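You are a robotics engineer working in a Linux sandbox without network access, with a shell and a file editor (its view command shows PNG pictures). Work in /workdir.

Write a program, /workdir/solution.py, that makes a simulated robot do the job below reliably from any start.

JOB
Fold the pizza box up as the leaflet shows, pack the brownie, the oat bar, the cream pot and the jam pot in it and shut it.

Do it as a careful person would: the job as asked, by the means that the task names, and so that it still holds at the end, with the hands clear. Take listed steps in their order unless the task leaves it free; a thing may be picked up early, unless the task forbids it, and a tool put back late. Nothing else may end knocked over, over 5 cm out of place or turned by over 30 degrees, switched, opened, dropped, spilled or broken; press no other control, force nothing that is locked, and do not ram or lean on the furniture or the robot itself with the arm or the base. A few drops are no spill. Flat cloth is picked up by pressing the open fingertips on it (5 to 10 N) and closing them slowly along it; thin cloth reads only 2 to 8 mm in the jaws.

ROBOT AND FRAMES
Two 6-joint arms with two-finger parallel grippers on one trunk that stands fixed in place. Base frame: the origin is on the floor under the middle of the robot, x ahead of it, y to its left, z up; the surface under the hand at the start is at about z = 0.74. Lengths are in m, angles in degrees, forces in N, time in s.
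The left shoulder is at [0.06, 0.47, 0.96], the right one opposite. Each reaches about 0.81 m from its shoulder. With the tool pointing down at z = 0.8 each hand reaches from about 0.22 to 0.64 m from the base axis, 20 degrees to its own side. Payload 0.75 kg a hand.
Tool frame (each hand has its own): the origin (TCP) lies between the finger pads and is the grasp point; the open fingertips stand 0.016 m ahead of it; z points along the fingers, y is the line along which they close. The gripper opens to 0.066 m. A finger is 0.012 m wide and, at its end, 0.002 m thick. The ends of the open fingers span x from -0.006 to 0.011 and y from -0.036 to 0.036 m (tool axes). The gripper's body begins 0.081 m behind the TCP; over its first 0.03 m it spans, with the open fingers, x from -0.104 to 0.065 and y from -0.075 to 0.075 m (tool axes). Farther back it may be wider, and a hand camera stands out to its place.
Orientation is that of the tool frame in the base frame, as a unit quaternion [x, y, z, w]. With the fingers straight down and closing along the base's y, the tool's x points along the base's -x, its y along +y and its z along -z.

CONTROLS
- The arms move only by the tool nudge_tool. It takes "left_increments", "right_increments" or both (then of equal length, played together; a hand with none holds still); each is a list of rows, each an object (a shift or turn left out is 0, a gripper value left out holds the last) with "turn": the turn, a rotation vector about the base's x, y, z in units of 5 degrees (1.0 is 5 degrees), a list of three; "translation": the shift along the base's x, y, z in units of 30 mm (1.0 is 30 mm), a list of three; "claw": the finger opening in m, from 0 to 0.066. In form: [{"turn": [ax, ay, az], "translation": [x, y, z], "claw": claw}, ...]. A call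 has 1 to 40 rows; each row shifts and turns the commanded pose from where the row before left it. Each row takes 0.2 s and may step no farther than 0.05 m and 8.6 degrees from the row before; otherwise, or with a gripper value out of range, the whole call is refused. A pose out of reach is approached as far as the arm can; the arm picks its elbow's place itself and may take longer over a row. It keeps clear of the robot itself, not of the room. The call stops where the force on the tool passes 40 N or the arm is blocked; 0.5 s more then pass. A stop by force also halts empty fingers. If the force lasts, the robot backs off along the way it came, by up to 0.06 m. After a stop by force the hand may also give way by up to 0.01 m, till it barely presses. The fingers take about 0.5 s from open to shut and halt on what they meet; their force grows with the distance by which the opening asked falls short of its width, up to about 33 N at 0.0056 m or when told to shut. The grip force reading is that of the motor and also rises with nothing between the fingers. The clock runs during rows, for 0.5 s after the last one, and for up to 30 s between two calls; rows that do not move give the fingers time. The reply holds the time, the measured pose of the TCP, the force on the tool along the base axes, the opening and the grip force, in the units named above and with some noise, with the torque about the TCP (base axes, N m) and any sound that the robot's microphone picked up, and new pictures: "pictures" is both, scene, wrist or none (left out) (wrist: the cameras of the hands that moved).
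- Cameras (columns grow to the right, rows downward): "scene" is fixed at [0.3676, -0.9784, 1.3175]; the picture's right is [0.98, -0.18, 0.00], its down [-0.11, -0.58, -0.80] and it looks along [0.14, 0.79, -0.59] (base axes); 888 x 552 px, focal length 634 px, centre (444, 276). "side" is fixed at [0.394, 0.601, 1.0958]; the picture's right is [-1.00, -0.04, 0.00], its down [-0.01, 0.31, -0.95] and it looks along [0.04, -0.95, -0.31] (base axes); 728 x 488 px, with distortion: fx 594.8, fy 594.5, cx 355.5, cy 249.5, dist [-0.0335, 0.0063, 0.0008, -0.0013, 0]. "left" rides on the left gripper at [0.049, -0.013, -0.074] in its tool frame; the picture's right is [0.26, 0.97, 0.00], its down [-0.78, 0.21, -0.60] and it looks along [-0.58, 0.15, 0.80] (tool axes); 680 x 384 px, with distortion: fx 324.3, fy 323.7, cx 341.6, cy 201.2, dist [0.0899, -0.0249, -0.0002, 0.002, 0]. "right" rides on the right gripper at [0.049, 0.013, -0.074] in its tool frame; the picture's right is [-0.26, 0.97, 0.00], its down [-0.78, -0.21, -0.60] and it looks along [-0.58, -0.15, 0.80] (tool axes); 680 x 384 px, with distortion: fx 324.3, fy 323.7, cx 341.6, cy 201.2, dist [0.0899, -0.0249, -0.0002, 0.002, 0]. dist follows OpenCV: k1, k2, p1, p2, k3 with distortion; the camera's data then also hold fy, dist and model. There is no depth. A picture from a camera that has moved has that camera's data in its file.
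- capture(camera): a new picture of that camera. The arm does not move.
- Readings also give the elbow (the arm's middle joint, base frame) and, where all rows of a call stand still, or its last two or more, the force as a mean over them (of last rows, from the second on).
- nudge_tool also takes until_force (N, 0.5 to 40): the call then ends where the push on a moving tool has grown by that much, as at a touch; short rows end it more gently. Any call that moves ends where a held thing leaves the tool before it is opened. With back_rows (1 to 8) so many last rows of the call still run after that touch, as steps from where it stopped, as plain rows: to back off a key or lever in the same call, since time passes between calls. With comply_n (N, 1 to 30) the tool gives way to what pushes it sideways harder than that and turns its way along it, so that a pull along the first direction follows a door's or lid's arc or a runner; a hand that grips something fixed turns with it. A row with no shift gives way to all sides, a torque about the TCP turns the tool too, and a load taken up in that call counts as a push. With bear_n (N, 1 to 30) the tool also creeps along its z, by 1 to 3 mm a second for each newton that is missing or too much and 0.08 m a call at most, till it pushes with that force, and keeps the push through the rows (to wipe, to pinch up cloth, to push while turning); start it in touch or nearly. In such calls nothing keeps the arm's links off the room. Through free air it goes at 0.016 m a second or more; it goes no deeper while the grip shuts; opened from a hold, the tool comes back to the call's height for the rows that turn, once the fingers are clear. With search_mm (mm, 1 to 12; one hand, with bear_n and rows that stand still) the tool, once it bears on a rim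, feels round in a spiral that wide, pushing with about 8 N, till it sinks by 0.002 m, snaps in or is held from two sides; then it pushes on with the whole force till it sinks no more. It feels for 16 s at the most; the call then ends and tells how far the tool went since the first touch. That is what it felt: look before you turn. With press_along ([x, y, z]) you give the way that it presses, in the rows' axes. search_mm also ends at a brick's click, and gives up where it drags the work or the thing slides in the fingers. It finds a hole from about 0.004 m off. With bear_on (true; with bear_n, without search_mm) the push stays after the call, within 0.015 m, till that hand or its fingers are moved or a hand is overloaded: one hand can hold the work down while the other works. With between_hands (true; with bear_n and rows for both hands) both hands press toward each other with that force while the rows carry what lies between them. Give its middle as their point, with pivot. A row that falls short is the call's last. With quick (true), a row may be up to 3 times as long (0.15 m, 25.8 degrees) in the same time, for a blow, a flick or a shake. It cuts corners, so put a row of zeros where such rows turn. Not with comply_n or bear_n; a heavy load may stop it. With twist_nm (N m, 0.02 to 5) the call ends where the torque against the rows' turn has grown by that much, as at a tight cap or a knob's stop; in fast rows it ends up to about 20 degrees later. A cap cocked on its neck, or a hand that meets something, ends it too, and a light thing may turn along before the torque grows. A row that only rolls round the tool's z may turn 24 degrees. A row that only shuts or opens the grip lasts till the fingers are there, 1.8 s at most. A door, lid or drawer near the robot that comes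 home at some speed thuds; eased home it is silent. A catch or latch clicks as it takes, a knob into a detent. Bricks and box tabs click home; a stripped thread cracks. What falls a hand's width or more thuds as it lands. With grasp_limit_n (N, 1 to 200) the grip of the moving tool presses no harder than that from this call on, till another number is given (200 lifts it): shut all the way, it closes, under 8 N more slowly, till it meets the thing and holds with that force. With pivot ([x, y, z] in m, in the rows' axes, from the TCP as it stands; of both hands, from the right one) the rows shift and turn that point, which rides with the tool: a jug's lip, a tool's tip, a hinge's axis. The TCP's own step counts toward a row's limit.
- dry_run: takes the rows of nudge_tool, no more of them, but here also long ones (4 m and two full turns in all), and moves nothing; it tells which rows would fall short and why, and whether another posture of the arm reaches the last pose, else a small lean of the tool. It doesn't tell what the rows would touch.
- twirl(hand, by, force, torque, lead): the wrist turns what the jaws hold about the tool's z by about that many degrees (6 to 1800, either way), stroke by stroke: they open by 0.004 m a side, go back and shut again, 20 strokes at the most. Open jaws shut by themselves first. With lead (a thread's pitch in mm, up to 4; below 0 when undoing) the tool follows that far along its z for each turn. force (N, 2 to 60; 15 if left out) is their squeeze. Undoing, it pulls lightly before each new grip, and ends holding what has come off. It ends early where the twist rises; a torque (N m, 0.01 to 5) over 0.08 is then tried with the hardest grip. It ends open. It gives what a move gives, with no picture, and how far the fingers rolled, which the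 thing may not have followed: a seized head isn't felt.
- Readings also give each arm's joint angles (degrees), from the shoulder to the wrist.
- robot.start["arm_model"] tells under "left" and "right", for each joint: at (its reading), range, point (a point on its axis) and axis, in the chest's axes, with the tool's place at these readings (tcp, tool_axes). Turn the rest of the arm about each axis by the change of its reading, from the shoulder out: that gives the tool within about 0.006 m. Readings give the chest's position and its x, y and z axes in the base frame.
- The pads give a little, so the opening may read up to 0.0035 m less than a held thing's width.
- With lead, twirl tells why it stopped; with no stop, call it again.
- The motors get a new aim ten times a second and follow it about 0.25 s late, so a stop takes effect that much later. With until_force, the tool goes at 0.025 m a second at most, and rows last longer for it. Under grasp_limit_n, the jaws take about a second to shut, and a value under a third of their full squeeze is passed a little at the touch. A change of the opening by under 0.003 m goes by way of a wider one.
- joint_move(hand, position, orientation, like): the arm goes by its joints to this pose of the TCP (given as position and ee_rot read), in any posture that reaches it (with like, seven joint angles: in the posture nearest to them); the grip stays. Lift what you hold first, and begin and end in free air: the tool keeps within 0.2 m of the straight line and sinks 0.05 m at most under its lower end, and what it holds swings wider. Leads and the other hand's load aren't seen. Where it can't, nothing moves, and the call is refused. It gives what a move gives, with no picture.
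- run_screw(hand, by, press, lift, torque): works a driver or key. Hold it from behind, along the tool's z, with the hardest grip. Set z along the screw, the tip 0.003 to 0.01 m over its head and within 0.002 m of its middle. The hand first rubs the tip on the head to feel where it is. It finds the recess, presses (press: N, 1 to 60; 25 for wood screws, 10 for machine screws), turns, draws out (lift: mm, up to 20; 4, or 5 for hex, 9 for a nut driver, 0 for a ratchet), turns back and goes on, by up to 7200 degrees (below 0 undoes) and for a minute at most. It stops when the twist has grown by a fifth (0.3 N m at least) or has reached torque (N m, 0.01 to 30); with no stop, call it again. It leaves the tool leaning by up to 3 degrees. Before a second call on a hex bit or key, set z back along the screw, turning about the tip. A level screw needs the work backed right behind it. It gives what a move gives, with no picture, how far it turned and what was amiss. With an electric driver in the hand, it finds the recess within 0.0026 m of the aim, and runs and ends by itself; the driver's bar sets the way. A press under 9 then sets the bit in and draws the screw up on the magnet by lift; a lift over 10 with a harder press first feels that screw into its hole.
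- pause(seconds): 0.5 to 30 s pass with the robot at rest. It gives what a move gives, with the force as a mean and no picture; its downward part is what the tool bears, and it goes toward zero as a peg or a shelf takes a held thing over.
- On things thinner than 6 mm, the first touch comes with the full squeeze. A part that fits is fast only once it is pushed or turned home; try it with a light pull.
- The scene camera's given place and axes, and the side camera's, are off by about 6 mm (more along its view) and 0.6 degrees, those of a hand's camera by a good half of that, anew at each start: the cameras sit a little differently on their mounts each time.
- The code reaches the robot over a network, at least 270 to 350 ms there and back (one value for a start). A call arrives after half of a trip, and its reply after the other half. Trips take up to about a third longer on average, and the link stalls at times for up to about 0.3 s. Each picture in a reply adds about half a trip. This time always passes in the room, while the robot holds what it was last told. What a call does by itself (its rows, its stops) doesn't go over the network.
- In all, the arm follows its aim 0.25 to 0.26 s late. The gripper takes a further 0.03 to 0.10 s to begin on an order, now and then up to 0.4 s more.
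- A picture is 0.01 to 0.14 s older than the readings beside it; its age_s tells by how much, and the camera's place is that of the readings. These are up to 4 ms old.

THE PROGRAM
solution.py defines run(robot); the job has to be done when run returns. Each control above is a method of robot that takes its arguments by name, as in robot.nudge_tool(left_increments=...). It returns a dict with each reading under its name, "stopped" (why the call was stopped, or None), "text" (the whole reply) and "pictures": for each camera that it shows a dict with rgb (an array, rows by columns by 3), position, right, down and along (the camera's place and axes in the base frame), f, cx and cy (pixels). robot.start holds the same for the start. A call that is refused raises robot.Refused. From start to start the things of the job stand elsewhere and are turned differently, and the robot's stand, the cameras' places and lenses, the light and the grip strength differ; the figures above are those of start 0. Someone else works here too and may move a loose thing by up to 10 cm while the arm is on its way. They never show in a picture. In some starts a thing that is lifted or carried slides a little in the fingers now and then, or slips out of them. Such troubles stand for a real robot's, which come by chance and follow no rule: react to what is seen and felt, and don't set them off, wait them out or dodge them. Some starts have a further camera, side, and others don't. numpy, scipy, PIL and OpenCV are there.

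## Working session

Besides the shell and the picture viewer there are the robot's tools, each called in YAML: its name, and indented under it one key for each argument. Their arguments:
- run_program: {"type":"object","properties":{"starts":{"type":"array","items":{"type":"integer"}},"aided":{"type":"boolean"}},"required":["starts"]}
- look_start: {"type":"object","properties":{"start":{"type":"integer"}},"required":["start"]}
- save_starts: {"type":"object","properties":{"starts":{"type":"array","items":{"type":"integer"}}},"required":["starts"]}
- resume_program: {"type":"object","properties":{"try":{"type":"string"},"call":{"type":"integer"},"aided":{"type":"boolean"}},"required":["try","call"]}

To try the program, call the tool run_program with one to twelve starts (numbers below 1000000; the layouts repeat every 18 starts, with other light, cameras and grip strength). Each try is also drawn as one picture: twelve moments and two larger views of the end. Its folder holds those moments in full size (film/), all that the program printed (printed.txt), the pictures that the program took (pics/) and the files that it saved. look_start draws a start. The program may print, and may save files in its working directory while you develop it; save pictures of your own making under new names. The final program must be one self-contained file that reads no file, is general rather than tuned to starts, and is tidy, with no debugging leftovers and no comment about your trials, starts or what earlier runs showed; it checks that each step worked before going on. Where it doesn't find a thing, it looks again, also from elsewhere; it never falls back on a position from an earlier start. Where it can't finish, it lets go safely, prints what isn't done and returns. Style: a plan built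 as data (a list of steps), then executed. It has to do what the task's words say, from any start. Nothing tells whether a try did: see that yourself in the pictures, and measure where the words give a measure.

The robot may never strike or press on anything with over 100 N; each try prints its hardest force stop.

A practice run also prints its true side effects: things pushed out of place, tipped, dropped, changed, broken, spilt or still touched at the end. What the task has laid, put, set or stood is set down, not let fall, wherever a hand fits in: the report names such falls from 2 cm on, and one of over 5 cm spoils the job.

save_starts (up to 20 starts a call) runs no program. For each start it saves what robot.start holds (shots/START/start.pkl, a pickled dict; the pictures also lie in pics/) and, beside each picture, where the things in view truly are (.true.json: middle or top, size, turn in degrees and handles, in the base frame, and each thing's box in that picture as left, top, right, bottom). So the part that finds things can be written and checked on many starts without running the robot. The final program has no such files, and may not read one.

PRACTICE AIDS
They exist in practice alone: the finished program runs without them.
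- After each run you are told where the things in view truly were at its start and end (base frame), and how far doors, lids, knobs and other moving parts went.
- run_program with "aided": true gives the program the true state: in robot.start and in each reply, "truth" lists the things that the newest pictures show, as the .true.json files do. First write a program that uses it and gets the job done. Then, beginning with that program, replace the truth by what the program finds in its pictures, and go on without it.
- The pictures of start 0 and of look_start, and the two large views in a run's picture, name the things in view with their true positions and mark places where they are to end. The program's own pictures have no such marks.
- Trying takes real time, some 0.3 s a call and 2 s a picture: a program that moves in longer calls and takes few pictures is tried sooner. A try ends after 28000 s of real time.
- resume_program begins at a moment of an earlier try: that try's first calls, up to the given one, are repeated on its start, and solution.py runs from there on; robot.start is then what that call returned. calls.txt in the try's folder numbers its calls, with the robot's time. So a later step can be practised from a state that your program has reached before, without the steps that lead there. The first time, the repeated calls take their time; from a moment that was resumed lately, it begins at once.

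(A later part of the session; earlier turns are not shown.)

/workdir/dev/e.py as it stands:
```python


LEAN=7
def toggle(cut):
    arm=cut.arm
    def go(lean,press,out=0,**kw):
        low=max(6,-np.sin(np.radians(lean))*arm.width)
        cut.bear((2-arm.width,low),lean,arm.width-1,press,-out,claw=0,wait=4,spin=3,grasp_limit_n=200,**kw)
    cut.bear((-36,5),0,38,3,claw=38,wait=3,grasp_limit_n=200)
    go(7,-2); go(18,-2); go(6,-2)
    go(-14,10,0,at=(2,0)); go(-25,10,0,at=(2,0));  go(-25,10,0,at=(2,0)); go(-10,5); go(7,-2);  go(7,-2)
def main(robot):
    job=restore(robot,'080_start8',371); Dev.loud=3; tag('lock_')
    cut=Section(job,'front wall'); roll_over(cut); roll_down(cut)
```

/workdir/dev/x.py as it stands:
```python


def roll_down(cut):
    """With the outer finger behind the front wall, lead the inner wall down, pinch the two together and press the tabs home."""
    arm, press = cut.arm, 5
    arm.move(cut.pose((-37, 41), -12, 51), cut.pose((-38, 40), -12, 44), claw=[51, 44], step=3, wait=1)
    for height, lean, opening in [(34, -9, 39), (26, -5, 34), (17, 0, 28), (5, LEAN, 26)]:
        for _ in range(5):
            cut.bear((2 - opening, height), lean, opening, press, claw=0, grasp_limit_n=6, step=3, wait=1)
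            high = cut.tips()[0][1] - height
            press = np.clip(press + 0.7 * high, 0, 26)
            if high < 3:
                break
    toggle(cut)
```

```bash
cd /workdir/dev; ls; wc -l src/*.py x.py e.py cal.py; cat src/m0_geom.py src/m1_card.py
```

```text
a.png
all0.png
all1.png
an1.py
an14.py
an14b.py
an14c.py
an14d.py
an14e.py
an2.py
b.png
bench.py
cal.py
dry.py
e.py
e1.py
e_tog.py
f00.png
f04.png
f05.png
f06.png
f07.png
f08.png
f09.png
f10.png
f11.png
f12.png
f13.png
f14.png
f15.png
f16.png
fit0.py
g1.py
kin.py
lag0.npy
lag13.npy
lag7.npy
lib0.py
lib1.py
lk.py
m1_old.py
meas0.pkl
meas13.pkl
meas7.pkl
mk.sh
mont.py
off.py
old
old_m4.py
pnp0.pkl
reach.py
snk.pkl
src
t1.py
t10.py
t11.py
t12.py
t13.py
t14.py
t15.py
t16.py
t17.py
t18.py
t19.py
t2.py
t20.py
t21.py
t22.py
t23.py
t24.py
t25.py
t3.py
t4.py
t5.py
t6.py
t7.py
t8.py
t9.py
tau0.npz
tau13.npz
tau7.npz
top.py
tv.py
util.py
v.py
x.py
x_old.py
x_old2.py
x_old3.py
   99 src/dev.py
  115 src/m0_geom.py
  109 src/m1_card.py
  333 src/m2_sight.py
  168 src/m3_arm.py
   92 src/m4_job.py
  338 src/m5_fold.py
  145 src/m6_lid.py
   85 src/m7_a_snack.py
  156 src/m7_pack.py
   30 src/m8_plan.py
   14 x.py
   14 e.py
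    1 cal.py
 1699 total
"""Fold a pizza box blank, pack four snacks in it and shut it.

Lengths are in mm and angles in degrees. The box frame lies on the table under the middle of
the box's floor: x toward its right side, y toward its lid, z up.
"""
import cv2
import numpy as np
from scipy.ndimage import map_coordinates
from scipy.spatial.transform import Rotation

X, Y, Z = np.eye(3)
TIP = np.array([3.2, 0, 16])
OPEN = 66.0


class Trouble(Exception):
    """A step could not be finished."""


def vec(*values):
    return np.array(values, float)


def unit(v):
    return v / np.linalg.norm(v, axis=-1, keepdims=True)


def polar(angle):
    return vec(np.cos(np.radians(angle)), np.sin(np.radians(angle)))


def ramp(value, low, high):
    return np.clip((value - low) / (high - low), 0, 1)


def turn(axis, angle):
    return cv2.Rodrigues(np.radians(angle) * np.asarray(axis, float))[0]


def rotvec(R):
    return Rotation.from_matrix(R).as_rotvec(degrees=True)


def wrap(angle):
    return (angle + 180) % 360 - 180


class Pose:
    """A rigid placement; pose @ pose chains two, pose(points) carries points."""

    def __init__(self, p=(0, 0, 0), R=np.eye(3)):
        self.p, self.R = np.array(p, float), R

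    def __matmul__(self, other):
        return Pose(self(other.p), self.R @ other.R)

    def __call__(self, points):
        return np.asarray(points, float) @ self.R.T + self.p

    def __add__(self, shift):
        return Pose(self.p + shift, self.R)

    def inv(self):
        return Pose(-self.p @ self.R, self.R.T)

    def toward(self, other, share):
        return Pose(self.p + share * (other.p - self.p), turn(rotvec(other.R @ self.R.T), share) @ self.R)


def swing(point, axis, angle):
    """The turn about a line."""
    R = turn(axis, angle)
    return Pose(point - R @ point, R)


class Chain:
    """An arm's six joints, from the shoulder to the middle between the fingertips."""
    JOINTS = [0, 1, 3, 4, 5, 6]

    def __init__(self, model, chest):
        self.zero = np.array(model['at'])[self.JOINTS]
        self.range = np.array(model['range'])[self.JOINTS]
        self.points = chest(1000 * np.array(model['point'])[self.JOINTS])
        self.axes = unit(np.array(model['axis'])[self.JOINTS]) @ chest.R.T
        tool = Pose(1000 * np.array(model['tcp']), Rotation.from_matrix(np.array(model['tool_axes']).T).as_matrix())
        self.tool = chest @ tool @ Pose(TIP)

    def forward(self, q):
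        """The fingertips' pose and each joint's axis and point."""
        R, p, axes, points = np.eye(3), np.zeros(3), np.empty((6, 3)), np.empty((6, 3))
        for i in range(6):
            axes[i], points[i] = R @ self.axes[i], R @ self.points[i] + p
            R = R @ turn(self.axes[i], q[i] - self.zero[i])
            p = points[i] - R @ self.points[i]
        return Pose(p, R) @ self.tool, axes, points

    def inverse(self, pose, q):
        """The joint angles near q for a pose, and how far they miss it."""
        for _ in range(40):
            now, axes, points = self.forward(q)
            miss = np.r_[pose.p - now.p, 200 * np.radians(rotvec(pose.R @ now.R.T))]
            if np.linalg.norm(miss) < 0.02:
                break
            J = np.vstack([np.cross(axes, now.p - points).T, 200 * axes.T])
            step = np.degrees(J.T @ np.linalg.solve(J @ J.T + 10 * np.eye(6), miss))
            q = np.clip(q + step * min(1, 20 / np.abs(step).max()), *self.range.T)
        return q, np.linalg.norm(miss)

    def weight(self, q):
        """Roughly the torque that the arm's own weight puts on each joint, in N m."""
        pose, axes, points = self.forward(q)
        masses = [(0.9, pose(vec(15, 0, -136)), 6), (0.7, (points[2] + points[4]) / 2, 3), (1.2, (points[1] + points[2]) / 2, 2)]
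        return sum(-0.00981 * kg * np.cross(axes, at - points)[:, 2] * (np.arange(6) < n) for kg, at, n in masses)


CARD = 3.0


class Panel:
    """A convex piece of the blank, as it lies flat, with the crease that joins it to its parent."""

    def __init__(self, parent, crease, out, outline):
        self.parent, self.out = parent, vec(*out, 0)
        self.crease, self.axis = vec(*crease, CARD / 2), np.cross(self.out, Z)
        self.outline = np.array(outline, float)
        along = np.roll(self.outline, -1, 0) - self.outline
        normals = unit(along[:, ::-1] * [1, -1])
        self.normals = normals * np.sign((self.outline[0] - self.outline.mean(0)) @ normals[0])
        self.planes = np.vstack([Z, -Z, np.c_[self.normals, np.zeros(len(normals))]])
        self.limits = np.r_[CARD, 0, (self.normals * self.outline).sum(1)]

    def covers(self, points):
        return (points[:, :2] @ self.normals.T <= self.limits[2:]).all(1)


def strip(y0, half0, y1, half1, x=0):
    return [(x - half0, y0), (x + half0, y0), (x + half1, y1), (x - half1, y1)]


def blank():
    panels = {
        'floor': Panel(None, (0, 0), (0, 1), strip(-91.5, 86.5, 91.5, 86.5)),
        'front wall': Panel('floor', (0, -91.5), (0, -1), strip(-91.5, 88, -134.6, 88)),
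        'wall top': Panel('front wall', (0, -134.6), (0, -1), strip(-134.6, 83.5, -141.6, 83.5)),
        'inner wall': Panel('wall top', (0, -141.6), (0, -1), strip(-141.6, 83.5, -182.3, 81.2)),
        'back wall': Panel('floor', (0, 91.5), (0, 1), strip(91.5, 87, 135.2, 87)),
        'lid': Panel('back wall', (0, 135.2), (0, 1), strip(135.2, 82.7, 308, 82.7)),
        'lid flap': Panel('lid', (0, 308.6), (0, 1), strip(308, 77.3, 342, 66))}
    for side, s in (('right', 1), ('left', -1)):
        for name, parent, crease, out, outline in [
                ('side', 'floor', (86.5, 0), (1, 0), [(86.5, -88), (129.8, -88), (129.8, 88), (86.5, 88)]),
                ('front ear', side + ' side', (0, -88), (0, -1), [(90, -88), (90, -143.8), (118, -143.8), (128, -123), (128, -88)]),
                ('back ear', side + ' side', (0, 88), (0, 1), [(90, 88), (90, 138.2), (118, 138.2), (128, 118), (128, 88)]),
                ('lid wing', 'lid', (81.5, 0), (1, 0), [(82.7, 139.5), (94.5, 144.4), (106.8, 159), (117.3, 178.6), (117.3, 287), (82.7, 301.2)]),
                ('tab', 'inner wall', (0, -182), (0, -1), strip(-182.3, 16.5, -185.2, 15, 48))]:
            panels[f'{side} {name}'] = Panel(parent, np.multiply(crease, [s, 1]), np.multiply(out, [s, 1]), np.multiply(outline, [s, 1]))
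    return panels


PANELS = blank()
NAMES = list(PANELS)
SLOTS = [Panel(None, (0, 0), (0, 1), strip(-86.8, 18, -82.4, 18, x)) for x in (-47.8, 47.8)]


def folded(angles):
    """Each panel's pose in the box frame."""
    poses = {'floor': Pose()}
    for name, panel in list(PANELS.items())[1:]:
        poses[name] = poses[panel.parent] @ swing(panel.crease, panel.axis, angles[name])
    return poses


def hangs_on(name, ancestor):
    return name is not None and (name == ancestor or hangs_on(PANELS[name].parent, ancestor))


def rim_points(panel, spacing):
    points, normals = [], []
    for a, b, normal in zip(panel.outline, np.roll(panel.outline, -1, 0), panel.normals):
        length = np.linalg.norm(b - a)
        if length > 8:
            for share in np.linspace(2.5 / length, 1 - 2.5 / length, max(2, round(length / spacing))):
                points.append([*(a + share * (b - a)), CARD])
                normals.append([*normal, 0])
    return np.reshape(points, (-1, 3)), np.reshape(normals, (-1, 3))


def joined(points, normals):
    """Whether the blank goes on beyond these points of a panel's rim."""
    return np.any([panel.covers(points + 0.5 * normals) for panel in PANELS.values()], 0)


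def card_edges():
    """Points on the cut edges of both faces and on the creases' outside, in the flat blank: panel, place and direction."""
    parts = []
    for name, panel in [*PANELS.items(), *(('floor', slot) for slot in SLOTS)]:
        points, normals = rim_points(panel, 5)
        slot = panel in SLOTS
        for face, keep in ((points, slot | ~joined(points, normals)), (points - CARD * Z, np.full(len(points), not slot))):
            parts.append((np.full(keep.sum(), NAMES.index(name)), face[keep], np.cross(Z, normals[keep])))
    return [np.concatenate(column) for column in zip(*parts)]


EDGE_PANEL, EDGE_POINT, EDGE_ALONG = card_edges()
WHITE = {name: np.r_[True, True, joined((panel.outline + np.roll(panel.outline, -1, 0)) / 2, panel.normals)] for name, panel in PANELS.items()}
OWNERS = np.array([[hangs_on(name, ancestor) for ancestor in NAMES] for name in NAMES])


def cast(poses, origin, rays):
    """For rays in the box frame: how bright a face they first meet (1 white, less in shade, 0 none), and how far away."""
    depth, white = np.full(len(rays), np.inf), np.zeros(len(rays))
    for name, panel in PANELS.items():
        start, ways = poses[name].inv()(origin), rays @ poses[name].R
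        rate = ways @ panel.planes.T + 1e-12
        reach = (panel.limits - panel.planes @ start) / rate
        entries = np.where(rate < 0, reach, -np.inf)
        enter = entries.max(1)
        hit = (enter > 0) & (enter < np.where(rate > 0, reach, np.inf).min(1)) & (enter < depth)
        faces = WHITE[name] * np.where(panel.planes @ poses[name].R[2] > 0.5, 1, 0.3)
        face = np.r_[1, faces[1:]][entries[hit].argmax(1)]
        if name == 'floor':
            face *= ~np.any([slot.covers(start + enter[hit, None] * ways[hit]) for slot in SLOTS], 0)
        depth[hit], white[hit] = enter[hit], face
    return white, depth
```

```bash
cd /workdir/dev; cat src/m2_sight.py src/m3_arm.py
```

```text
class Picture:
    """A camera's picture, with the lens and the place that the robot reports for it."""

    def __init__(self, camera, data, joints=None, opening=OPEN):
        self.camera, self.rgb, self.joints, self.opening = camera, np.asarray(data['rgb']), joints, opening
        self.focal = vec(data['f'], data.get('fy', data['f']))
        self.centre = vec(data['cx'], data['cy'])
        self.dist = np.array(data.get('dist', np.zeros(5)), float)
        axes = Rotation.from_matrix(np.array([data['right'], data['down'], data['along']]).T).as_matrix()
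        self.reported = Pose(1000 * np.array(data['position']), axes)
        self.size = vec(*self.rgb.shape[1::-1])
        self.blue = cv2.GaussianBlur(self.rgb[:, :, 2].astype(np.float32), (0, 0), 0.7)
        self.bright = np.percentile(self.blue, 97)
        self.glow = cv2.dilate(np.max(self.rgb, 2), np.ones((7, 7)))
        self.clear = np.ones(self.blue.shape, np.uint8)
        self.gaps = None

    def project(self, points):
        """Pixels of points given in the camera's axes."""
        xy = np.clip(points[..., :2] / np.maximum(points[..., 2:], 1), -1.5, 1.5)
        k1, k2, p1, p2, k3 = self.dist
        r = (xy * xy).sum(-1, keepdims=True)
        skew = 2 * xy * (xy @ [p2, p1])[..., None] + r * [p2, p1]
        return (xy * (1 + r * (k1 + r * (k2 + r * k3))) + skew) * self.focal + self.centre

    def rays(self, pixels):
        xy = (pixels - self.centre) / self.focal
        for _ in range(5):
            rays = np.concatenate([xy, np.ones_like(xy[..., :1])], -1)
            xy = xy + (pixels - self.project(rays * 10)) / self.focal
        return unit(np.concatenate([xy, np.ones_like(xy[..., :1])], -1))

    def shows(self, pixels):
        inside = ((pixels > 5) & (pixels < self.size - 6)).all(-1)
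        u, v = np.moveaxis(np.clip(pixels, 0, self.size - 1).astype(int), -1, 0)
        return inside & (self.clear[v, u] > 0)

    def lit(self, pixels):
        """Whether there is anything bright near these pixels."""
        u, v = np.moveaxis(np.clip(pixels, 0, self.size - 1).astype(int), -1, 0)
        return self.glow[v, u] > 0.3 * self.bright

    def gap(self, pixels, normals, most):
        """How far each pixel is from a white-to-dark edge that faces the way of its normal, as a share of most."""
        if self.gaps is None:
            level = np.log(self.blue + 0.08 * self.bright)
            gx, gy = (cv2.Sobel(level, cv2.CV_32F, *d) / 8 for d in ((1, 0), (0, 1)))
            ridge = cv2.Canny((gx * 2000).astype(np.int16), (gy * 2000).astype(np.int16), 130, 200, L2gradient=True) > 0
            ridge &= (cv2.dilate(self.blue, np.ones((5, 5))) > 0.42 * self.bright) & (self.clear > 0)
            facing = np.degrees(np.arctan2(-gy, -gx))
            self.gaps = np.array([cv2.distanceTransform(np.uint8(~(ridge & (np.abs(wrap(facing - 22.5 * k)) < 28))), cv2.DIST_L2, 3) for k in range(16)])
        k = np.round(np.degrees(np.arctan2(normals[..., 1], normals[..., 0])) / 22.5).astype(int) % 16
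        u, v = np.moveaxis(np.clip(pixels + 0.5, 0, self.size - 1).astype(int), -1, 0)
        return np.where(self.shows(pixels), np.minimum(self.gaps[k, v, u] / most, 1), 0.7)

    def edges(self, pixels, normals, reach, level=None):
        """The offset along each normal to a white-to-dark edge; whether there is one; whether the spot is lit."""
        steps = np.arange(-reach - 2, reach + 2.1, 0.5)
        line = pixels[:, None] + steps[None, :, None] * normals[:, None]
        value = map_coordinates(self.blue if level is None else level, [line[..., 1], line[..., 0]], order=1, mode='nearest')
        before, after = value[:, :-8], value[:, 8:]
        slope = value[:, 3:-5] - value[:, 5:-3]
        good = (np.minimum(after, value[:, 6:-2]) < 0.72 * before) & (before > 0.35 * self.bright)
        k = (slope * good * (1 - 0.3 * np.abs(steps[4:-4]) / reach)).argmax(1)
        rows = np.arange(len(k))
        found = good[rows, k] & (k > 0) & (k < slope.shape[1] - 1)
        k = np.clip(k, 1, slope.shape[1] - 2)
        a, b, c = (slope[rows, k + i] for i in (-1, 0, 1))
        offset = steps[k + 4] + 0.5 * np.clip(0.5 * (a - c) / np.minimum(a - 2 * b + c, -1e-6), -1, 1)
        return offset, found, value.max(1) > 0.35 * self.bright


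def against_wood(rgb):
    """How much lighter, redder and yellower than the table each pixel is, in logarithms."""
    red, green, blue = np.moveaxis(np.log(cv2.GaussianBlur(np.float32(rgb), (0, 0), 0.6) + 4), -1, 0)
    shades = np.dstack([red, red - green, green - blue])
    wood = (np.abs(shades - [4.9, 0.3, 0.39]) < [0.7, 0.12, 0.13]).all(-1)
    return shades - np.float32(np.median(shades[wood], 0) if wood.sum() > 500 else [4.9, 0.3, 0.39])


def finger_edges():
    """Points on the outline of the open fingertips as a hand's camera sees them, in the fingertips' frame."""
    points, dark, along = [], [], []
    for s in (1, -1):
        high, low = vec(4.8, 32.7 * s, 0), vec(-4.8, 32.7 * s, 0)
        for a, b, inward in [(high, low, -Z), (low, low + vec(-4, s, -12), X), (high + vec(0.3, 1.2 * s, 0), high + vec(2.4, 7.5 * s, -12), -X)]:
            for share in np.linspace(0.2, 0.8, 6):
                points.append(a + share * (b - a))
                along.append(unit(b - a))
                dark.append(inward)
    return np.array(points), np.array(along), np.array(dark)


FINGER_POINT, FINGER_ALONG, FINGER_DARK = finger_edges()
FINGER_HULL = np.array([(6.8, 31, 2), (-6.5, 31, 2), (6.8, 36, 2), (18, 35, -62), (-28, 35, -62), (14, 74, -62), (-28, 74, -62)])


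class Sight:
    """What the pictures tell, as one Kalman filter: the box's place and fold angles, and the errors of the
    arms' readings and of the cameras' mounts. Each picture's card edges are matched with a model of the blank."""

    def __init__(self, chains):
        self.chains, self.index, spread = chains, {}, []
        parts = [('box', [150, 150, 2, 30]), ('folds', [0.01] * len(NAMES)), ('scene', [8] * 3 + [0.7] * 3), ('shake', [0.3] * 3 + [0.08] * 3)]
        for hand in chains:
            parts += [(hand, [3, 3, 5, 0.3, 0.3, 0.3]), (hand + ' foot', [4, 4, 4]),
                      (hand + ' joints', [0.8, 1, 1, 2, 2, 3.5]), (hand + ' sag', [0.001, 0.05, 0.05, 0.3, 0.3, 0.001])]
        for name, sigmas in parts:
            self.index[name] = np.arange(len(spread), len(spread) + len(sigmas))
            spread += sigmas
        self.x, self.P = np.zeros(len(spread)), np.diag(np.square(spread))
        self.x[self.index['box']] = 430, -220, 740, 180
        for hand in chains:
            self.x[self.index[hand + ' sag']] = 0, 0.08, 0, -0.25, -0.35, 0

    def __getitem__(self, name):
        return self.x[self.index[name]]

    def fold_index(self, name):
        return self.index['folds'][NAMES.index(name)]

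    @property
    def box(self):
        return Pose(self['box'][:3], turn(Z, self['box'][3]))

    @property
    def angles(self):
        return dict(zip(NAMES, self['folds']))

    def bend(self, hand, q):
        """How far the true joint angles lie from their readings."""
        return self[hand + ' joints'] + self[hand + ' sag'] * self.chains[hand].weight(q)

    def hand(self, hand, q):
        """Where the fingertips truly are at these joint readings."""
        return self.chains[hand].forward(q + self.bend(hand, q))[0] + self[hand + ' foot']

    def doubt(self, shift=0.0, spin=0.0, folds=None):
        """Allow for the box having moved, and for creases having changed by about so much: {panel: (angle, spread)}."""
        i = self.index['box']
        self.P[i, i] += np.square([shift, shift, 0, spin])
        for name, (angle, spread) in (folds or {}).items():
            i = self.fold_index(name)
            self.P[i, :] = self.P[:, i] = 0
            self.x[i], self.P[i, i] = angle, spread ** 2

    def mount(self, picture):
        """A hand camera's pose in the fingertips' frame."""
        given = self.chains[picture.camera].forward(picture.joints)[0].inv() @ picture.reported
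        return given @ Pose(self[picture.camera][:3], turn(self[picture.camera][3:], 1))

    def eye(self, picture):
        if picture.joints is None:
            pose = picture.reported @ Pose(self['scene'][:3], turn(self['scene'][3:], 1))
        else:
            pose = self.hand(picture.camera, picture.joints) @ self.mount(picture)
        return pose @ Pose(self['shake'][:3], turn(self['shake'][3:], 1))

    def mask_fingers(self, picture):
        if picture.joints is not None:
            for s in (1, -1):
                pixels = picture.project(self.mount(picture).inv()((FINGER_HULL + (picture.opening - OPEN) / 2 * Y) * [1, s, 1]))
                cv2.fillConvexPoly(picture.clear, cv2.convexHull(pixels.astype(np.int32)), 0)

    def outline(self, picture, among=None):
        """The model's white-to-dark edges in a picture: their numbers, places in the box frame, pixels, normals and brightness."""
        poses, eye = folded(self.angles), self.box.inv() @ self.eye(picture)
        n = np.arange(len(EDGE_PANEL)) if among is None else np.flatnonzero(among[EDGE_PANEL])
        R, p = (np.array([getattr(poses[name], part) for name in NAMES])[EDGE_PANEL[n]] for part in 'Rp')
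        points = np.einsum('nij,nj->ni', R, EDGE_POINT[n]) + p
        local = eye.inv()(points)
        pixels = picture.project(local)
        run = picture.project(eye.inv()(points + np.einsum('nij,nj->ni', R, EDGE_ALONG[n]))) - pixels
        keep = picture.shows(pixels) & (local[:, 2] > 20) & (np.linalg.norm(run, axis=1) > 0.25 * picture.focal[0] / local[:, 2])
        n, points, pixels, normals = n[keep], points[keep], pixels[keep], unit(run[keep])[:, ::-1] * [1, -1]
        probes = pixels[:, None] + vec(-1.7, -0.5, 0.5, 1.7)[:, None] * normals[:, None]
        bright, depth = (a.reshape(-1, 4) for a in cast(poses, eye.p, picture.rays(probes.reshape(-1, 2)) @ eye.R.T))
        white = bright > 0
        own = np.abs(depth[:, 1:3].min(1) - np.linalg.norm(points - eye.p, axis=1)) < 5
        keep = own & (white[:, 0] == white[:, 1]) & (white[:, 1] != white[:, 2]) & (white[:, 2] == white[:, 3])
        return n[keep], points[keep], pixels[keep], (normals * np.where(white[:, :1], 1, -1))[keep], bright[keep].max(1)

    def slopes(self, picture, n, points):
        """How the pixels of these model points move with each entry of the state."""
        box, eye, poses = self.box, self.eye(picture), folded(self.angles)
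        world, degree = box(points), np.radians(1)
        moves = np.zeros((len(points), len(self.x), 3))
        i = self.index['box']
        moves[:, i[:3]] = np.eye(3)
        moves[:, i[3]] = degree * np.cross(Z, world - box.p)
        for k, name in enumerate(NAMES[1:], 1):
            hinge = box @ poses[name]
            moves[:, self.fold_index(name)] = degree * OWNERS[EDGE_PANEL[n], k, None] * np.cross(hinge.R @ PANELS[name].axis, world - hinge(PANELS[name].crease))
        if picture.joints is not None:
            hand = picture.camera
            _, axes, joints = self.chains[hand].forward(picture.joints + self.bend(hand, picture.joints))
            moves[:, self.index[hand + ' foot']] = -np.eye(3)
            moves[:, self.index[hand + ' joints']] = -degree * np.cross(axes, world[:, None] - joints)
            moves[:, self.index[hand + ' sag']] = moves[:, self.index[hand + ' joints']] * self.chains[hand].weight(picture.joints)[:, None]
        return self.lens_slopes(picture, eye.inv()(world), moves @ eye.R, (picture.camera, 'shake'))

    def lens_slopes(self, picture, local, moves, mounts):
        for name in mounts:
            moves[:, self.index[name][:3]] = -np.eye(3)
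            moves[:, self.index[name][3:]] = -np.radians(1) * np.cross(np.eye(3), local[:, None])
        lens = np.stack([picture.project(local + 0.5 * d) - picture.project(local - 0.5 * d) for d in np.eye(3)], 1)
        return moves @ lens

    def correct(self, prior, slopes, offsets, weights):
        """One step of the iterated update; returns the covariance that goes with it."""
        info = np.linalg.inv(self.P) + slopes.T @ (weights[:, None] * slopes)
        self.x = prior + np.linalg.solve(info, slopes.T @ (weights * (offsets + slopes @ (self.x - prior))))
        return np.linalg.inv(info)

    def see_fingers(self, picture):
        """Place a hand's camera on its hand by where it shows the open fingertips."""
        prior, level = self.x.copy(), cv2.GaussianBlur(np.float32(picture.rgb.max(2)), (0, 0), 0.7)
        for reach in (20, 12, 6, 3, 2):
            back = self.mount(picture).inv()
            pixels = picture.project(back(FINGER_POINT))
            normals = unit(picture.project(back(FINGER_POINT + FINGER_ALONG)) - pixels)[:, ::-1] * [1, -1]
            normals *= np.sign(((picture.project(back(FINGER_POINT + FINGER_DARK)) - pixels) * normals).sum(1))[:, None]
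            offsets, found, _ = picture.edges(pixels, normals, reach, level)
            slopes = self.lens_slopes(picture, back(FINGER_POINT), np.zeros((len(pixels), len(self.x), 3)), (picture.camera,))
            after = self.correct(prior, np.einsum('ndk,nk->nd', slopes, normals), offsets, 0.3 * found / (1 + (3 * offsets / reach) ** 2))
        if found.mean() < 0.75 or np.median(np.abs(offsets)) > 0.8:
            self.x = prior
            return False
        self.P = after
        return True

    def search(self, picture, prior, among):
        """Move the state to where the model's edges lie best on the picture's, within what is in doubt."""
        n, points, pixels, normals, _ = self.outline(picture, among)
        if len(n) < 12:
            return
        some = np.linspace(0, len(n) - 1, min(len(n), 160)).astype(int)
        pixels, normals, root = pixels[some], normals[some], np.linalg.cholesky(self.P)
        slopes = np.einsum('ndk,de->nke', self.slopes(picture, n[some], points[some]), root)
        _, strength, modes = np.linalg.svd(slopes.reshape(-1, len(root)), full_matrices=False)
        strength /= np.sqrt(len(some))
        modes = modes[strength > 1]
        if not len(modes):
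            return
        slopes, random = slopes @ modes.T, np.random.default_rng(len(n))
        here = modes @ np.linalg.solve(root, self.x - prior)
        best = np.zeros((1, len(modes)))
        for spread in np.geomspace(1.3 * strength[0], 1, 7):
            trials = best[random.integers(len(best), size=900)] + random.normal(size=(900, len(modes))) * np.minimum(1, spread / strength[:len(modes)])
            trials = np.vstack([best, trials])
            cost = picture.gap(pixels + np.einsum('nke,te->tnk', slopes, trials), normals, 3 + 0.6 * spread).mean(1)
            best = trials[np.argsort(cost + 0.004 * ((trials + here) ** 2).sum(1))[:20]]
        self.x = self.x + root @ modes.T @ best[0]

    def update(self, picture, among=None, least=0.5):
        """Take in a picture. False, with nothing changed, if the model does not fit it."""
        i = self.index['shake']
        self.P[i, :] = self.P[:, i] = 0
        self.x[i], self.P[i, i] = 0, np.square([0.3] * 3 + [0.08] * 3)
        prior, self.shown = self.x.copy(), 0
        self.mask_fingers(picture)
        self.search(picture, prior, among)
        for reach in (8, 5, 3, 2.5, 2.5):
            n, points, pixels, normals, bright = self.outline(picture, among)
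            if len(n) < 12:
                self.x = prior
                return False
            offsets, found, lit = picture.edges(pixels, normals, reach)
            slopes = np.einsum('ndk,nk->nd', self.slopes(picture, n, points), normals)
            after = self.correct(prior, slopes, offsets, 0.2 * found / (1 + (3 * offsets / reach) ** 2))
        near = found & (np.abs(offsets) < 1.5)
        self.shown = bright @ lit
        self.match = bright @ near / max(self.shown, 1), near.sum()
        if bright @ near < max(12, least * self.shown):
            self.x = prior
            return False
        self.P = after
        return True

    def find_box(self, picture, span, spin, among=None):
        """Look for the box, folded as it is, anywhere within span and spin of where it was thought to be."""
        _, points, pixels, normals, _ = self.outline(picture, among)
        some = np.linspace(0, len(points) - 1, 100).astype(int)
        back, origin, places = self.eye(picture).inv(), self['box'], []
        shifts = np.mgrid[-span:span + 1:10, -span:span + 1:10, 0:1].reshape(3, -1).T + origin[:3]
        for change in np.arange(-spin, spin + 1, 3):
            trial = picture.project(back(shifts[:, None] + points[some] @ turn(Z, origin[3] + change).T))
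            cost = picture.gap(trial, normals[some] @ turn(Z, change)[:2, :2], 12).mean(1)
            places.append((cost.min(), *shifts[cost.argmin()], origin[3] + change))
        x, P, i = self.x, self.P, self.index['box'][[0, 1, 3]]
        for _, *place in sorted(places)[:4]:
            self.x, self.P = x.copy(), P.copy()
            self.x[self.index['box']] = place
            self.P[i, :] = self.P[:, i] = 0
            self.P[i, i] = np.square([12, 12, 3])
            if self.update(picture, among):
                return True
        self.x, self.P = x, P
        return False

    def scan(self, pictures, name, low, high, among):
        """Try a crease at all angles in a range; keep the one that the pictures bear out best."""
        i, angles, scores = self.fold_index(name), np.arange(low, high + 1, 2.0), []
        for self.x[i] in angles:
            score = 0
            for picture in pictures:
                n, _, pixels, normals, _ = self.outline(picture, among)
                near = picture.joints is not None
                lit = picture.lit(pixels)
                score += (1 if near else 0.5) * (lit * (0.6 - picture.gap(pixels, normals, 7 if near else 3))).sum()
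            scores.append(score)
        self.doubt(folds={name: (angles[np.argmax(scores)], 2.5)})
        self.scores = angles, np.array(scores)
        return max(scores)

    @staticmethod
    def moved(ranges):
        """For each panel, which of these creases move it."""
        return OWNERS[:, [name in ranges for name in NAMES]]

    def observe(self, pictures, ranges, shift):
        """Take in pictures after the box may have slid by about shift, and creases may have moved within ranges.
        False if one of them shows enough of the box's place and does not fit."""
        names, moved = [name for name in NAMES if name in ranges], self.moved(ranges)
        self.doubt(shift, shift / 4, {name: (np.clip(self.angles[name], *ranges[name]), 0.01) for name in names})
        found = [(self.update(picture, ~moved.any(1), 0.38 if names else 0.45), self.shown > 60) for picture in pictures]
        if not any(fits for fits, _ in found) or found[0] == (False, True):
            return False
        for k, name in enumerate(names):
            self.scan(pictures, name, *ranges[name], moved[:, k] & ~moved[:, k + 1:].any(1))
        return not names or any([self.update(picture, least=0.45) for picture in pictures])


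FRICTION = vec(0.15, 0.75, 0.4, 0.1, 0.15, 0.15)
STIFFNESS = vec(2.2, 4.4, 4, 1.35, 2.5, 0.18)
# Rays of the right hand's camera in the tool's axes: its middle, and one that passes clear of the fingers.
AHEAD, ABOVE_TIPS = vec(-0.58, -0.15, 0.8), vec(-0.33, -0.09, 0.94)


def down(azimuth):
    """Fingers straight down, with the camera's side toward this azimuth."""
    return turn(Z, azimuth) @ np.diag([1.0, -1, -1])


class Arm:
    """Moves one hand's fingertips to true poses in the base frame, allowing for the joints' errors, friction and give."""

    def __init__(self, job, name):
        self.job, self.name, self.chain = job, name, job.sight.chains[name]
        self.slack = np.zeros(6)
        self.claw = self.claw_sent = self.width
        self.anchor()

    def reading(self, name):
        return np.array(self.job.reply[f'{self.name}_{name}'])

    @property
    def q(self):
        tool = Pose(1000 * self.reading('position'), Rotation.from_quat(self.reading('ee_rot')).as_matrix())
        return self.chain.inverse(tool @ Pose(TIP), self.reading('joint angles')[Chain.JOINTS])[0]

    @property
    def pose(self):
        return self.job.sight.hand(self.name, self.q)

    @property
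    def width(self):
        return 1000 * float(self.reading('gripper_width'))

    def anchor(self):
        """Reckon the next move from where the hand has come to rest."""
        self.q_goal, self.goal, self.load = self.q, self.pose, np.zeros(6)
        self.aim = self.chain.forward(self.q_goal + FRICTION * self.slack)[0]

    def solve(self, pose, q=None):
        """The joint readings at which the fingertips have this pose, and how far they miss it."""
        sight, miss = self.job.sight, 0
        if q is None:
            way = pose.p - 200 * pose.R[:, 2] - self.chain.points[0]
            mirror = np.sign(self.chain.axes[0, 2])
            q = vec(mirror * np.degrees(np.arctan2(way[1], way[0])), 25, 80, 0, 70, 0)
            q[5] = mirror * rotvec(self.chain.forward(q)[0].R.T @ pose.R)[2]
        for _ in range(2):
            bend = sight.bend(self.name, q)
            q, miss = self.chain.inverse(pose + -sight[self.name + ' foot'], q + bend)
            q = q - bend
        return q, miss

    def reaches(self, pose):
        """Whether the pose is in easy reach."""
        q, miss = self.solve(pose)
        return miss < 1 and q[2] > 36

    def easier(self, path):
        """Which of two ways round, 1 or -1, the wrist takes a path with less strain."""
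        return min((1, -1), key=lambda side: max(abs(q[5]) + 100 * miss for q, miss in map(self.solve, path(side))))

    def facing(self, target, R, distance, ray=AHEAD):
        """A pose in reach from which the hand's camera has a point in view, along this ray."""
        pose = Pose(target - R @ ((distance * ray + vec(46, 13, -90)) * [1, 1 if self.name == 'right' else -1, 1]), R)
        for _ in range(15):
            if not self.reaches(pose):
                pose += 20 * unit((self.chain.points[0] - pose.p) * [1, 1, 0])
        return pose

    def rows_to(self, q, claw):
        """The rows that take the command on to these joint readings. Small changes of the opening are held back, since the jaws would open wide for them."""
        self.slack = np.clip(self.slack + (q - self.q_goal) / 0.12, -1, 1)
        if self.load[2] < -10:
            self.slack[1] = max(self.slack[1], 0.2)
        pose, axes, points = self.chain.forward(q)
        give = (np.cross(axes, pose.p - points) @ self.load[:3] + axes @ self.load[3:]) / 1000 / STIFFNESS
        aim = self.chain.forward(q + FRICTION * self.slack + give)[0]
        shift, spin = aim(-TIP) - self.aim(-TIP), rotvec(aim.R @ self.aim.R.T)
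        count = int(max(np.linalg.norm(shift) / 49, np.linalg.norm(spin) / 8.5)) + 1
        self.q_goal, self.aim = q, aim
        row, claw = {'translation': (shift / count / 30).tolist(), 'turn': (spin / count / 5).tolist()}, float(np.clip(claw, 0, OPEN))
        if abs(claw - self.claw_sent) > 3.05 or claw == OPEN:
            row['claw'], self.claw_sent = claw / 1000, claw
        return [row] * count

    def send(self, rows, free, **options):
        for first in range(0, len(rows), 40):
            reply = self.job.call('nudge_tool', **{self.name + '_increments': rows[first:first + 40]}, **options)
            if reply['stopped']:
                self.slack, self.claw_sent = np.zeros(6), self.width
                break
        if free or reply['stopped']:
            self.anchor()
        return reply

    def move(self, *path, claw=None, step=30, spin=7, free=True, push=None, wait=0, **options):
        """Go straight from pose to pose; claw may list one opening for each. push is the force and the torque
        (N mm, about the fingertips) to put on what the fingers touch; in touch it lasts till another is given."""
        rows, stops, start = [], [], self.load
        end = push if push is not None else np.zeros(6) if free else start
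        for pose, self.claw in zip(path, np.broadcast_to(self.claw if claw is None else claw, len(path))):
            count = int(max(np.linalg.norm(pose.p - self.goal.p) / step, np.linalg.norm(rotvec(pose.R @ self.goal.R.T)) / spin)) + 1
            stops += [(self.goal.toward(pose, i / count), self.claw) for i in range(1, count + 1)]
            self.goal = pose
        stops += stops[-1:] * wait
        for i, (pose, opening) in enumerate(stops, 1):
            q, miss = self.solve(pose, self.q_goal)
            if miss > 6:
                raise Trouble(f'the {self.name} hand cannot reach {pose.p.round()}')
            self.load = start + (end - start) * min(1, i / min(3, len(stops)))
            rows += self.rows_to(q, opening)
        return self.send(rows, free, **options)

    def travel(self, pose, claw=None, height=850):
        """Go to a pose by the joints, through free air, with the fingertips at that height or higher on the way."""
        self.claw = self.claw if claw is None else claw
        q, miss = self.solve(pose)
        if miss > 2:
            raise Trouble(f'the {self.name} hand cannot reach {pose.p.round()}')
        stops = [self.solve(self.goal + max(0, height - self.goal.p[2]) * Z, self.q_goal)[0], self.solve(pose + max(0, height - pose.p[2]) * Z, q)[0], q]
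        rows, self.goal, self.load = [], pose, np.zeros(6)
        for stop in stops:
            start = self.q_goal
            count = int(np.max(np.abs(stop - start) / [5, 5, 5, 7, 7, 7.5]) + 0.9)
            for i in range(1, count + 1):
                rows += self.rows_to(start + (stop - start) * i / count, self.claw)
        return self.send(rows or self.rows_to(q, self.claw), True)

    def park(self):
        """Get out of the other hand's way and out of the pictures."""
        pose = Pose([370, 520, 980], down(180)) if self.name == 'left' else Pose([330, -430, 1010], down(190))
        if np.linalg.norm(self.goal.p - pose.p) > 30:
            self.travel(pose, claw=OPEN, height=900 if self.name == 'left' else 1000)

    def settle(self, pose, within=1.2, tries=3, **options):
        """Correct what the soft joints have left of a move."""
        for _ in range(tries):
            now = self.pose
            if np.linalg.norm(now.p - pose.p) < within and np.linalg.norm(rotvec(now.R @ pose.R.T)) < 0.6 * within:
                break
            self.move(pose, wait=1, **options)


class Cell:
    """The robot, its arms and what it has seen."""

    def __init__(self, robot):
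        self.robot, self.reply = robot, robot.start
        chest = Pose(1000 * np.array(self.reply['chest position']), np.array(self.reply['chest axes']).T)
        self.sight = Sight({hand: Chain(self.reply['arm_model'][hand], chest) for hand in ('right', 'left')})
        self.right, self.left = Arm(self, 'right'), Arm(self, 'left')

    def call(self, control, **arguments):
        reply = getattr(self.robot, control)(**arguments)
        self.reply = {**self.reply, **reply}
        return reply

    def picture(self, camera):
        data = self.call('capture', camera=camera)['pictures'][camera]
        if camera == 'scene':
            return Picture(camera, data)
        arm = getattr(self, camera)
        return Picture(camera, data, arm.q, arm.width)
```

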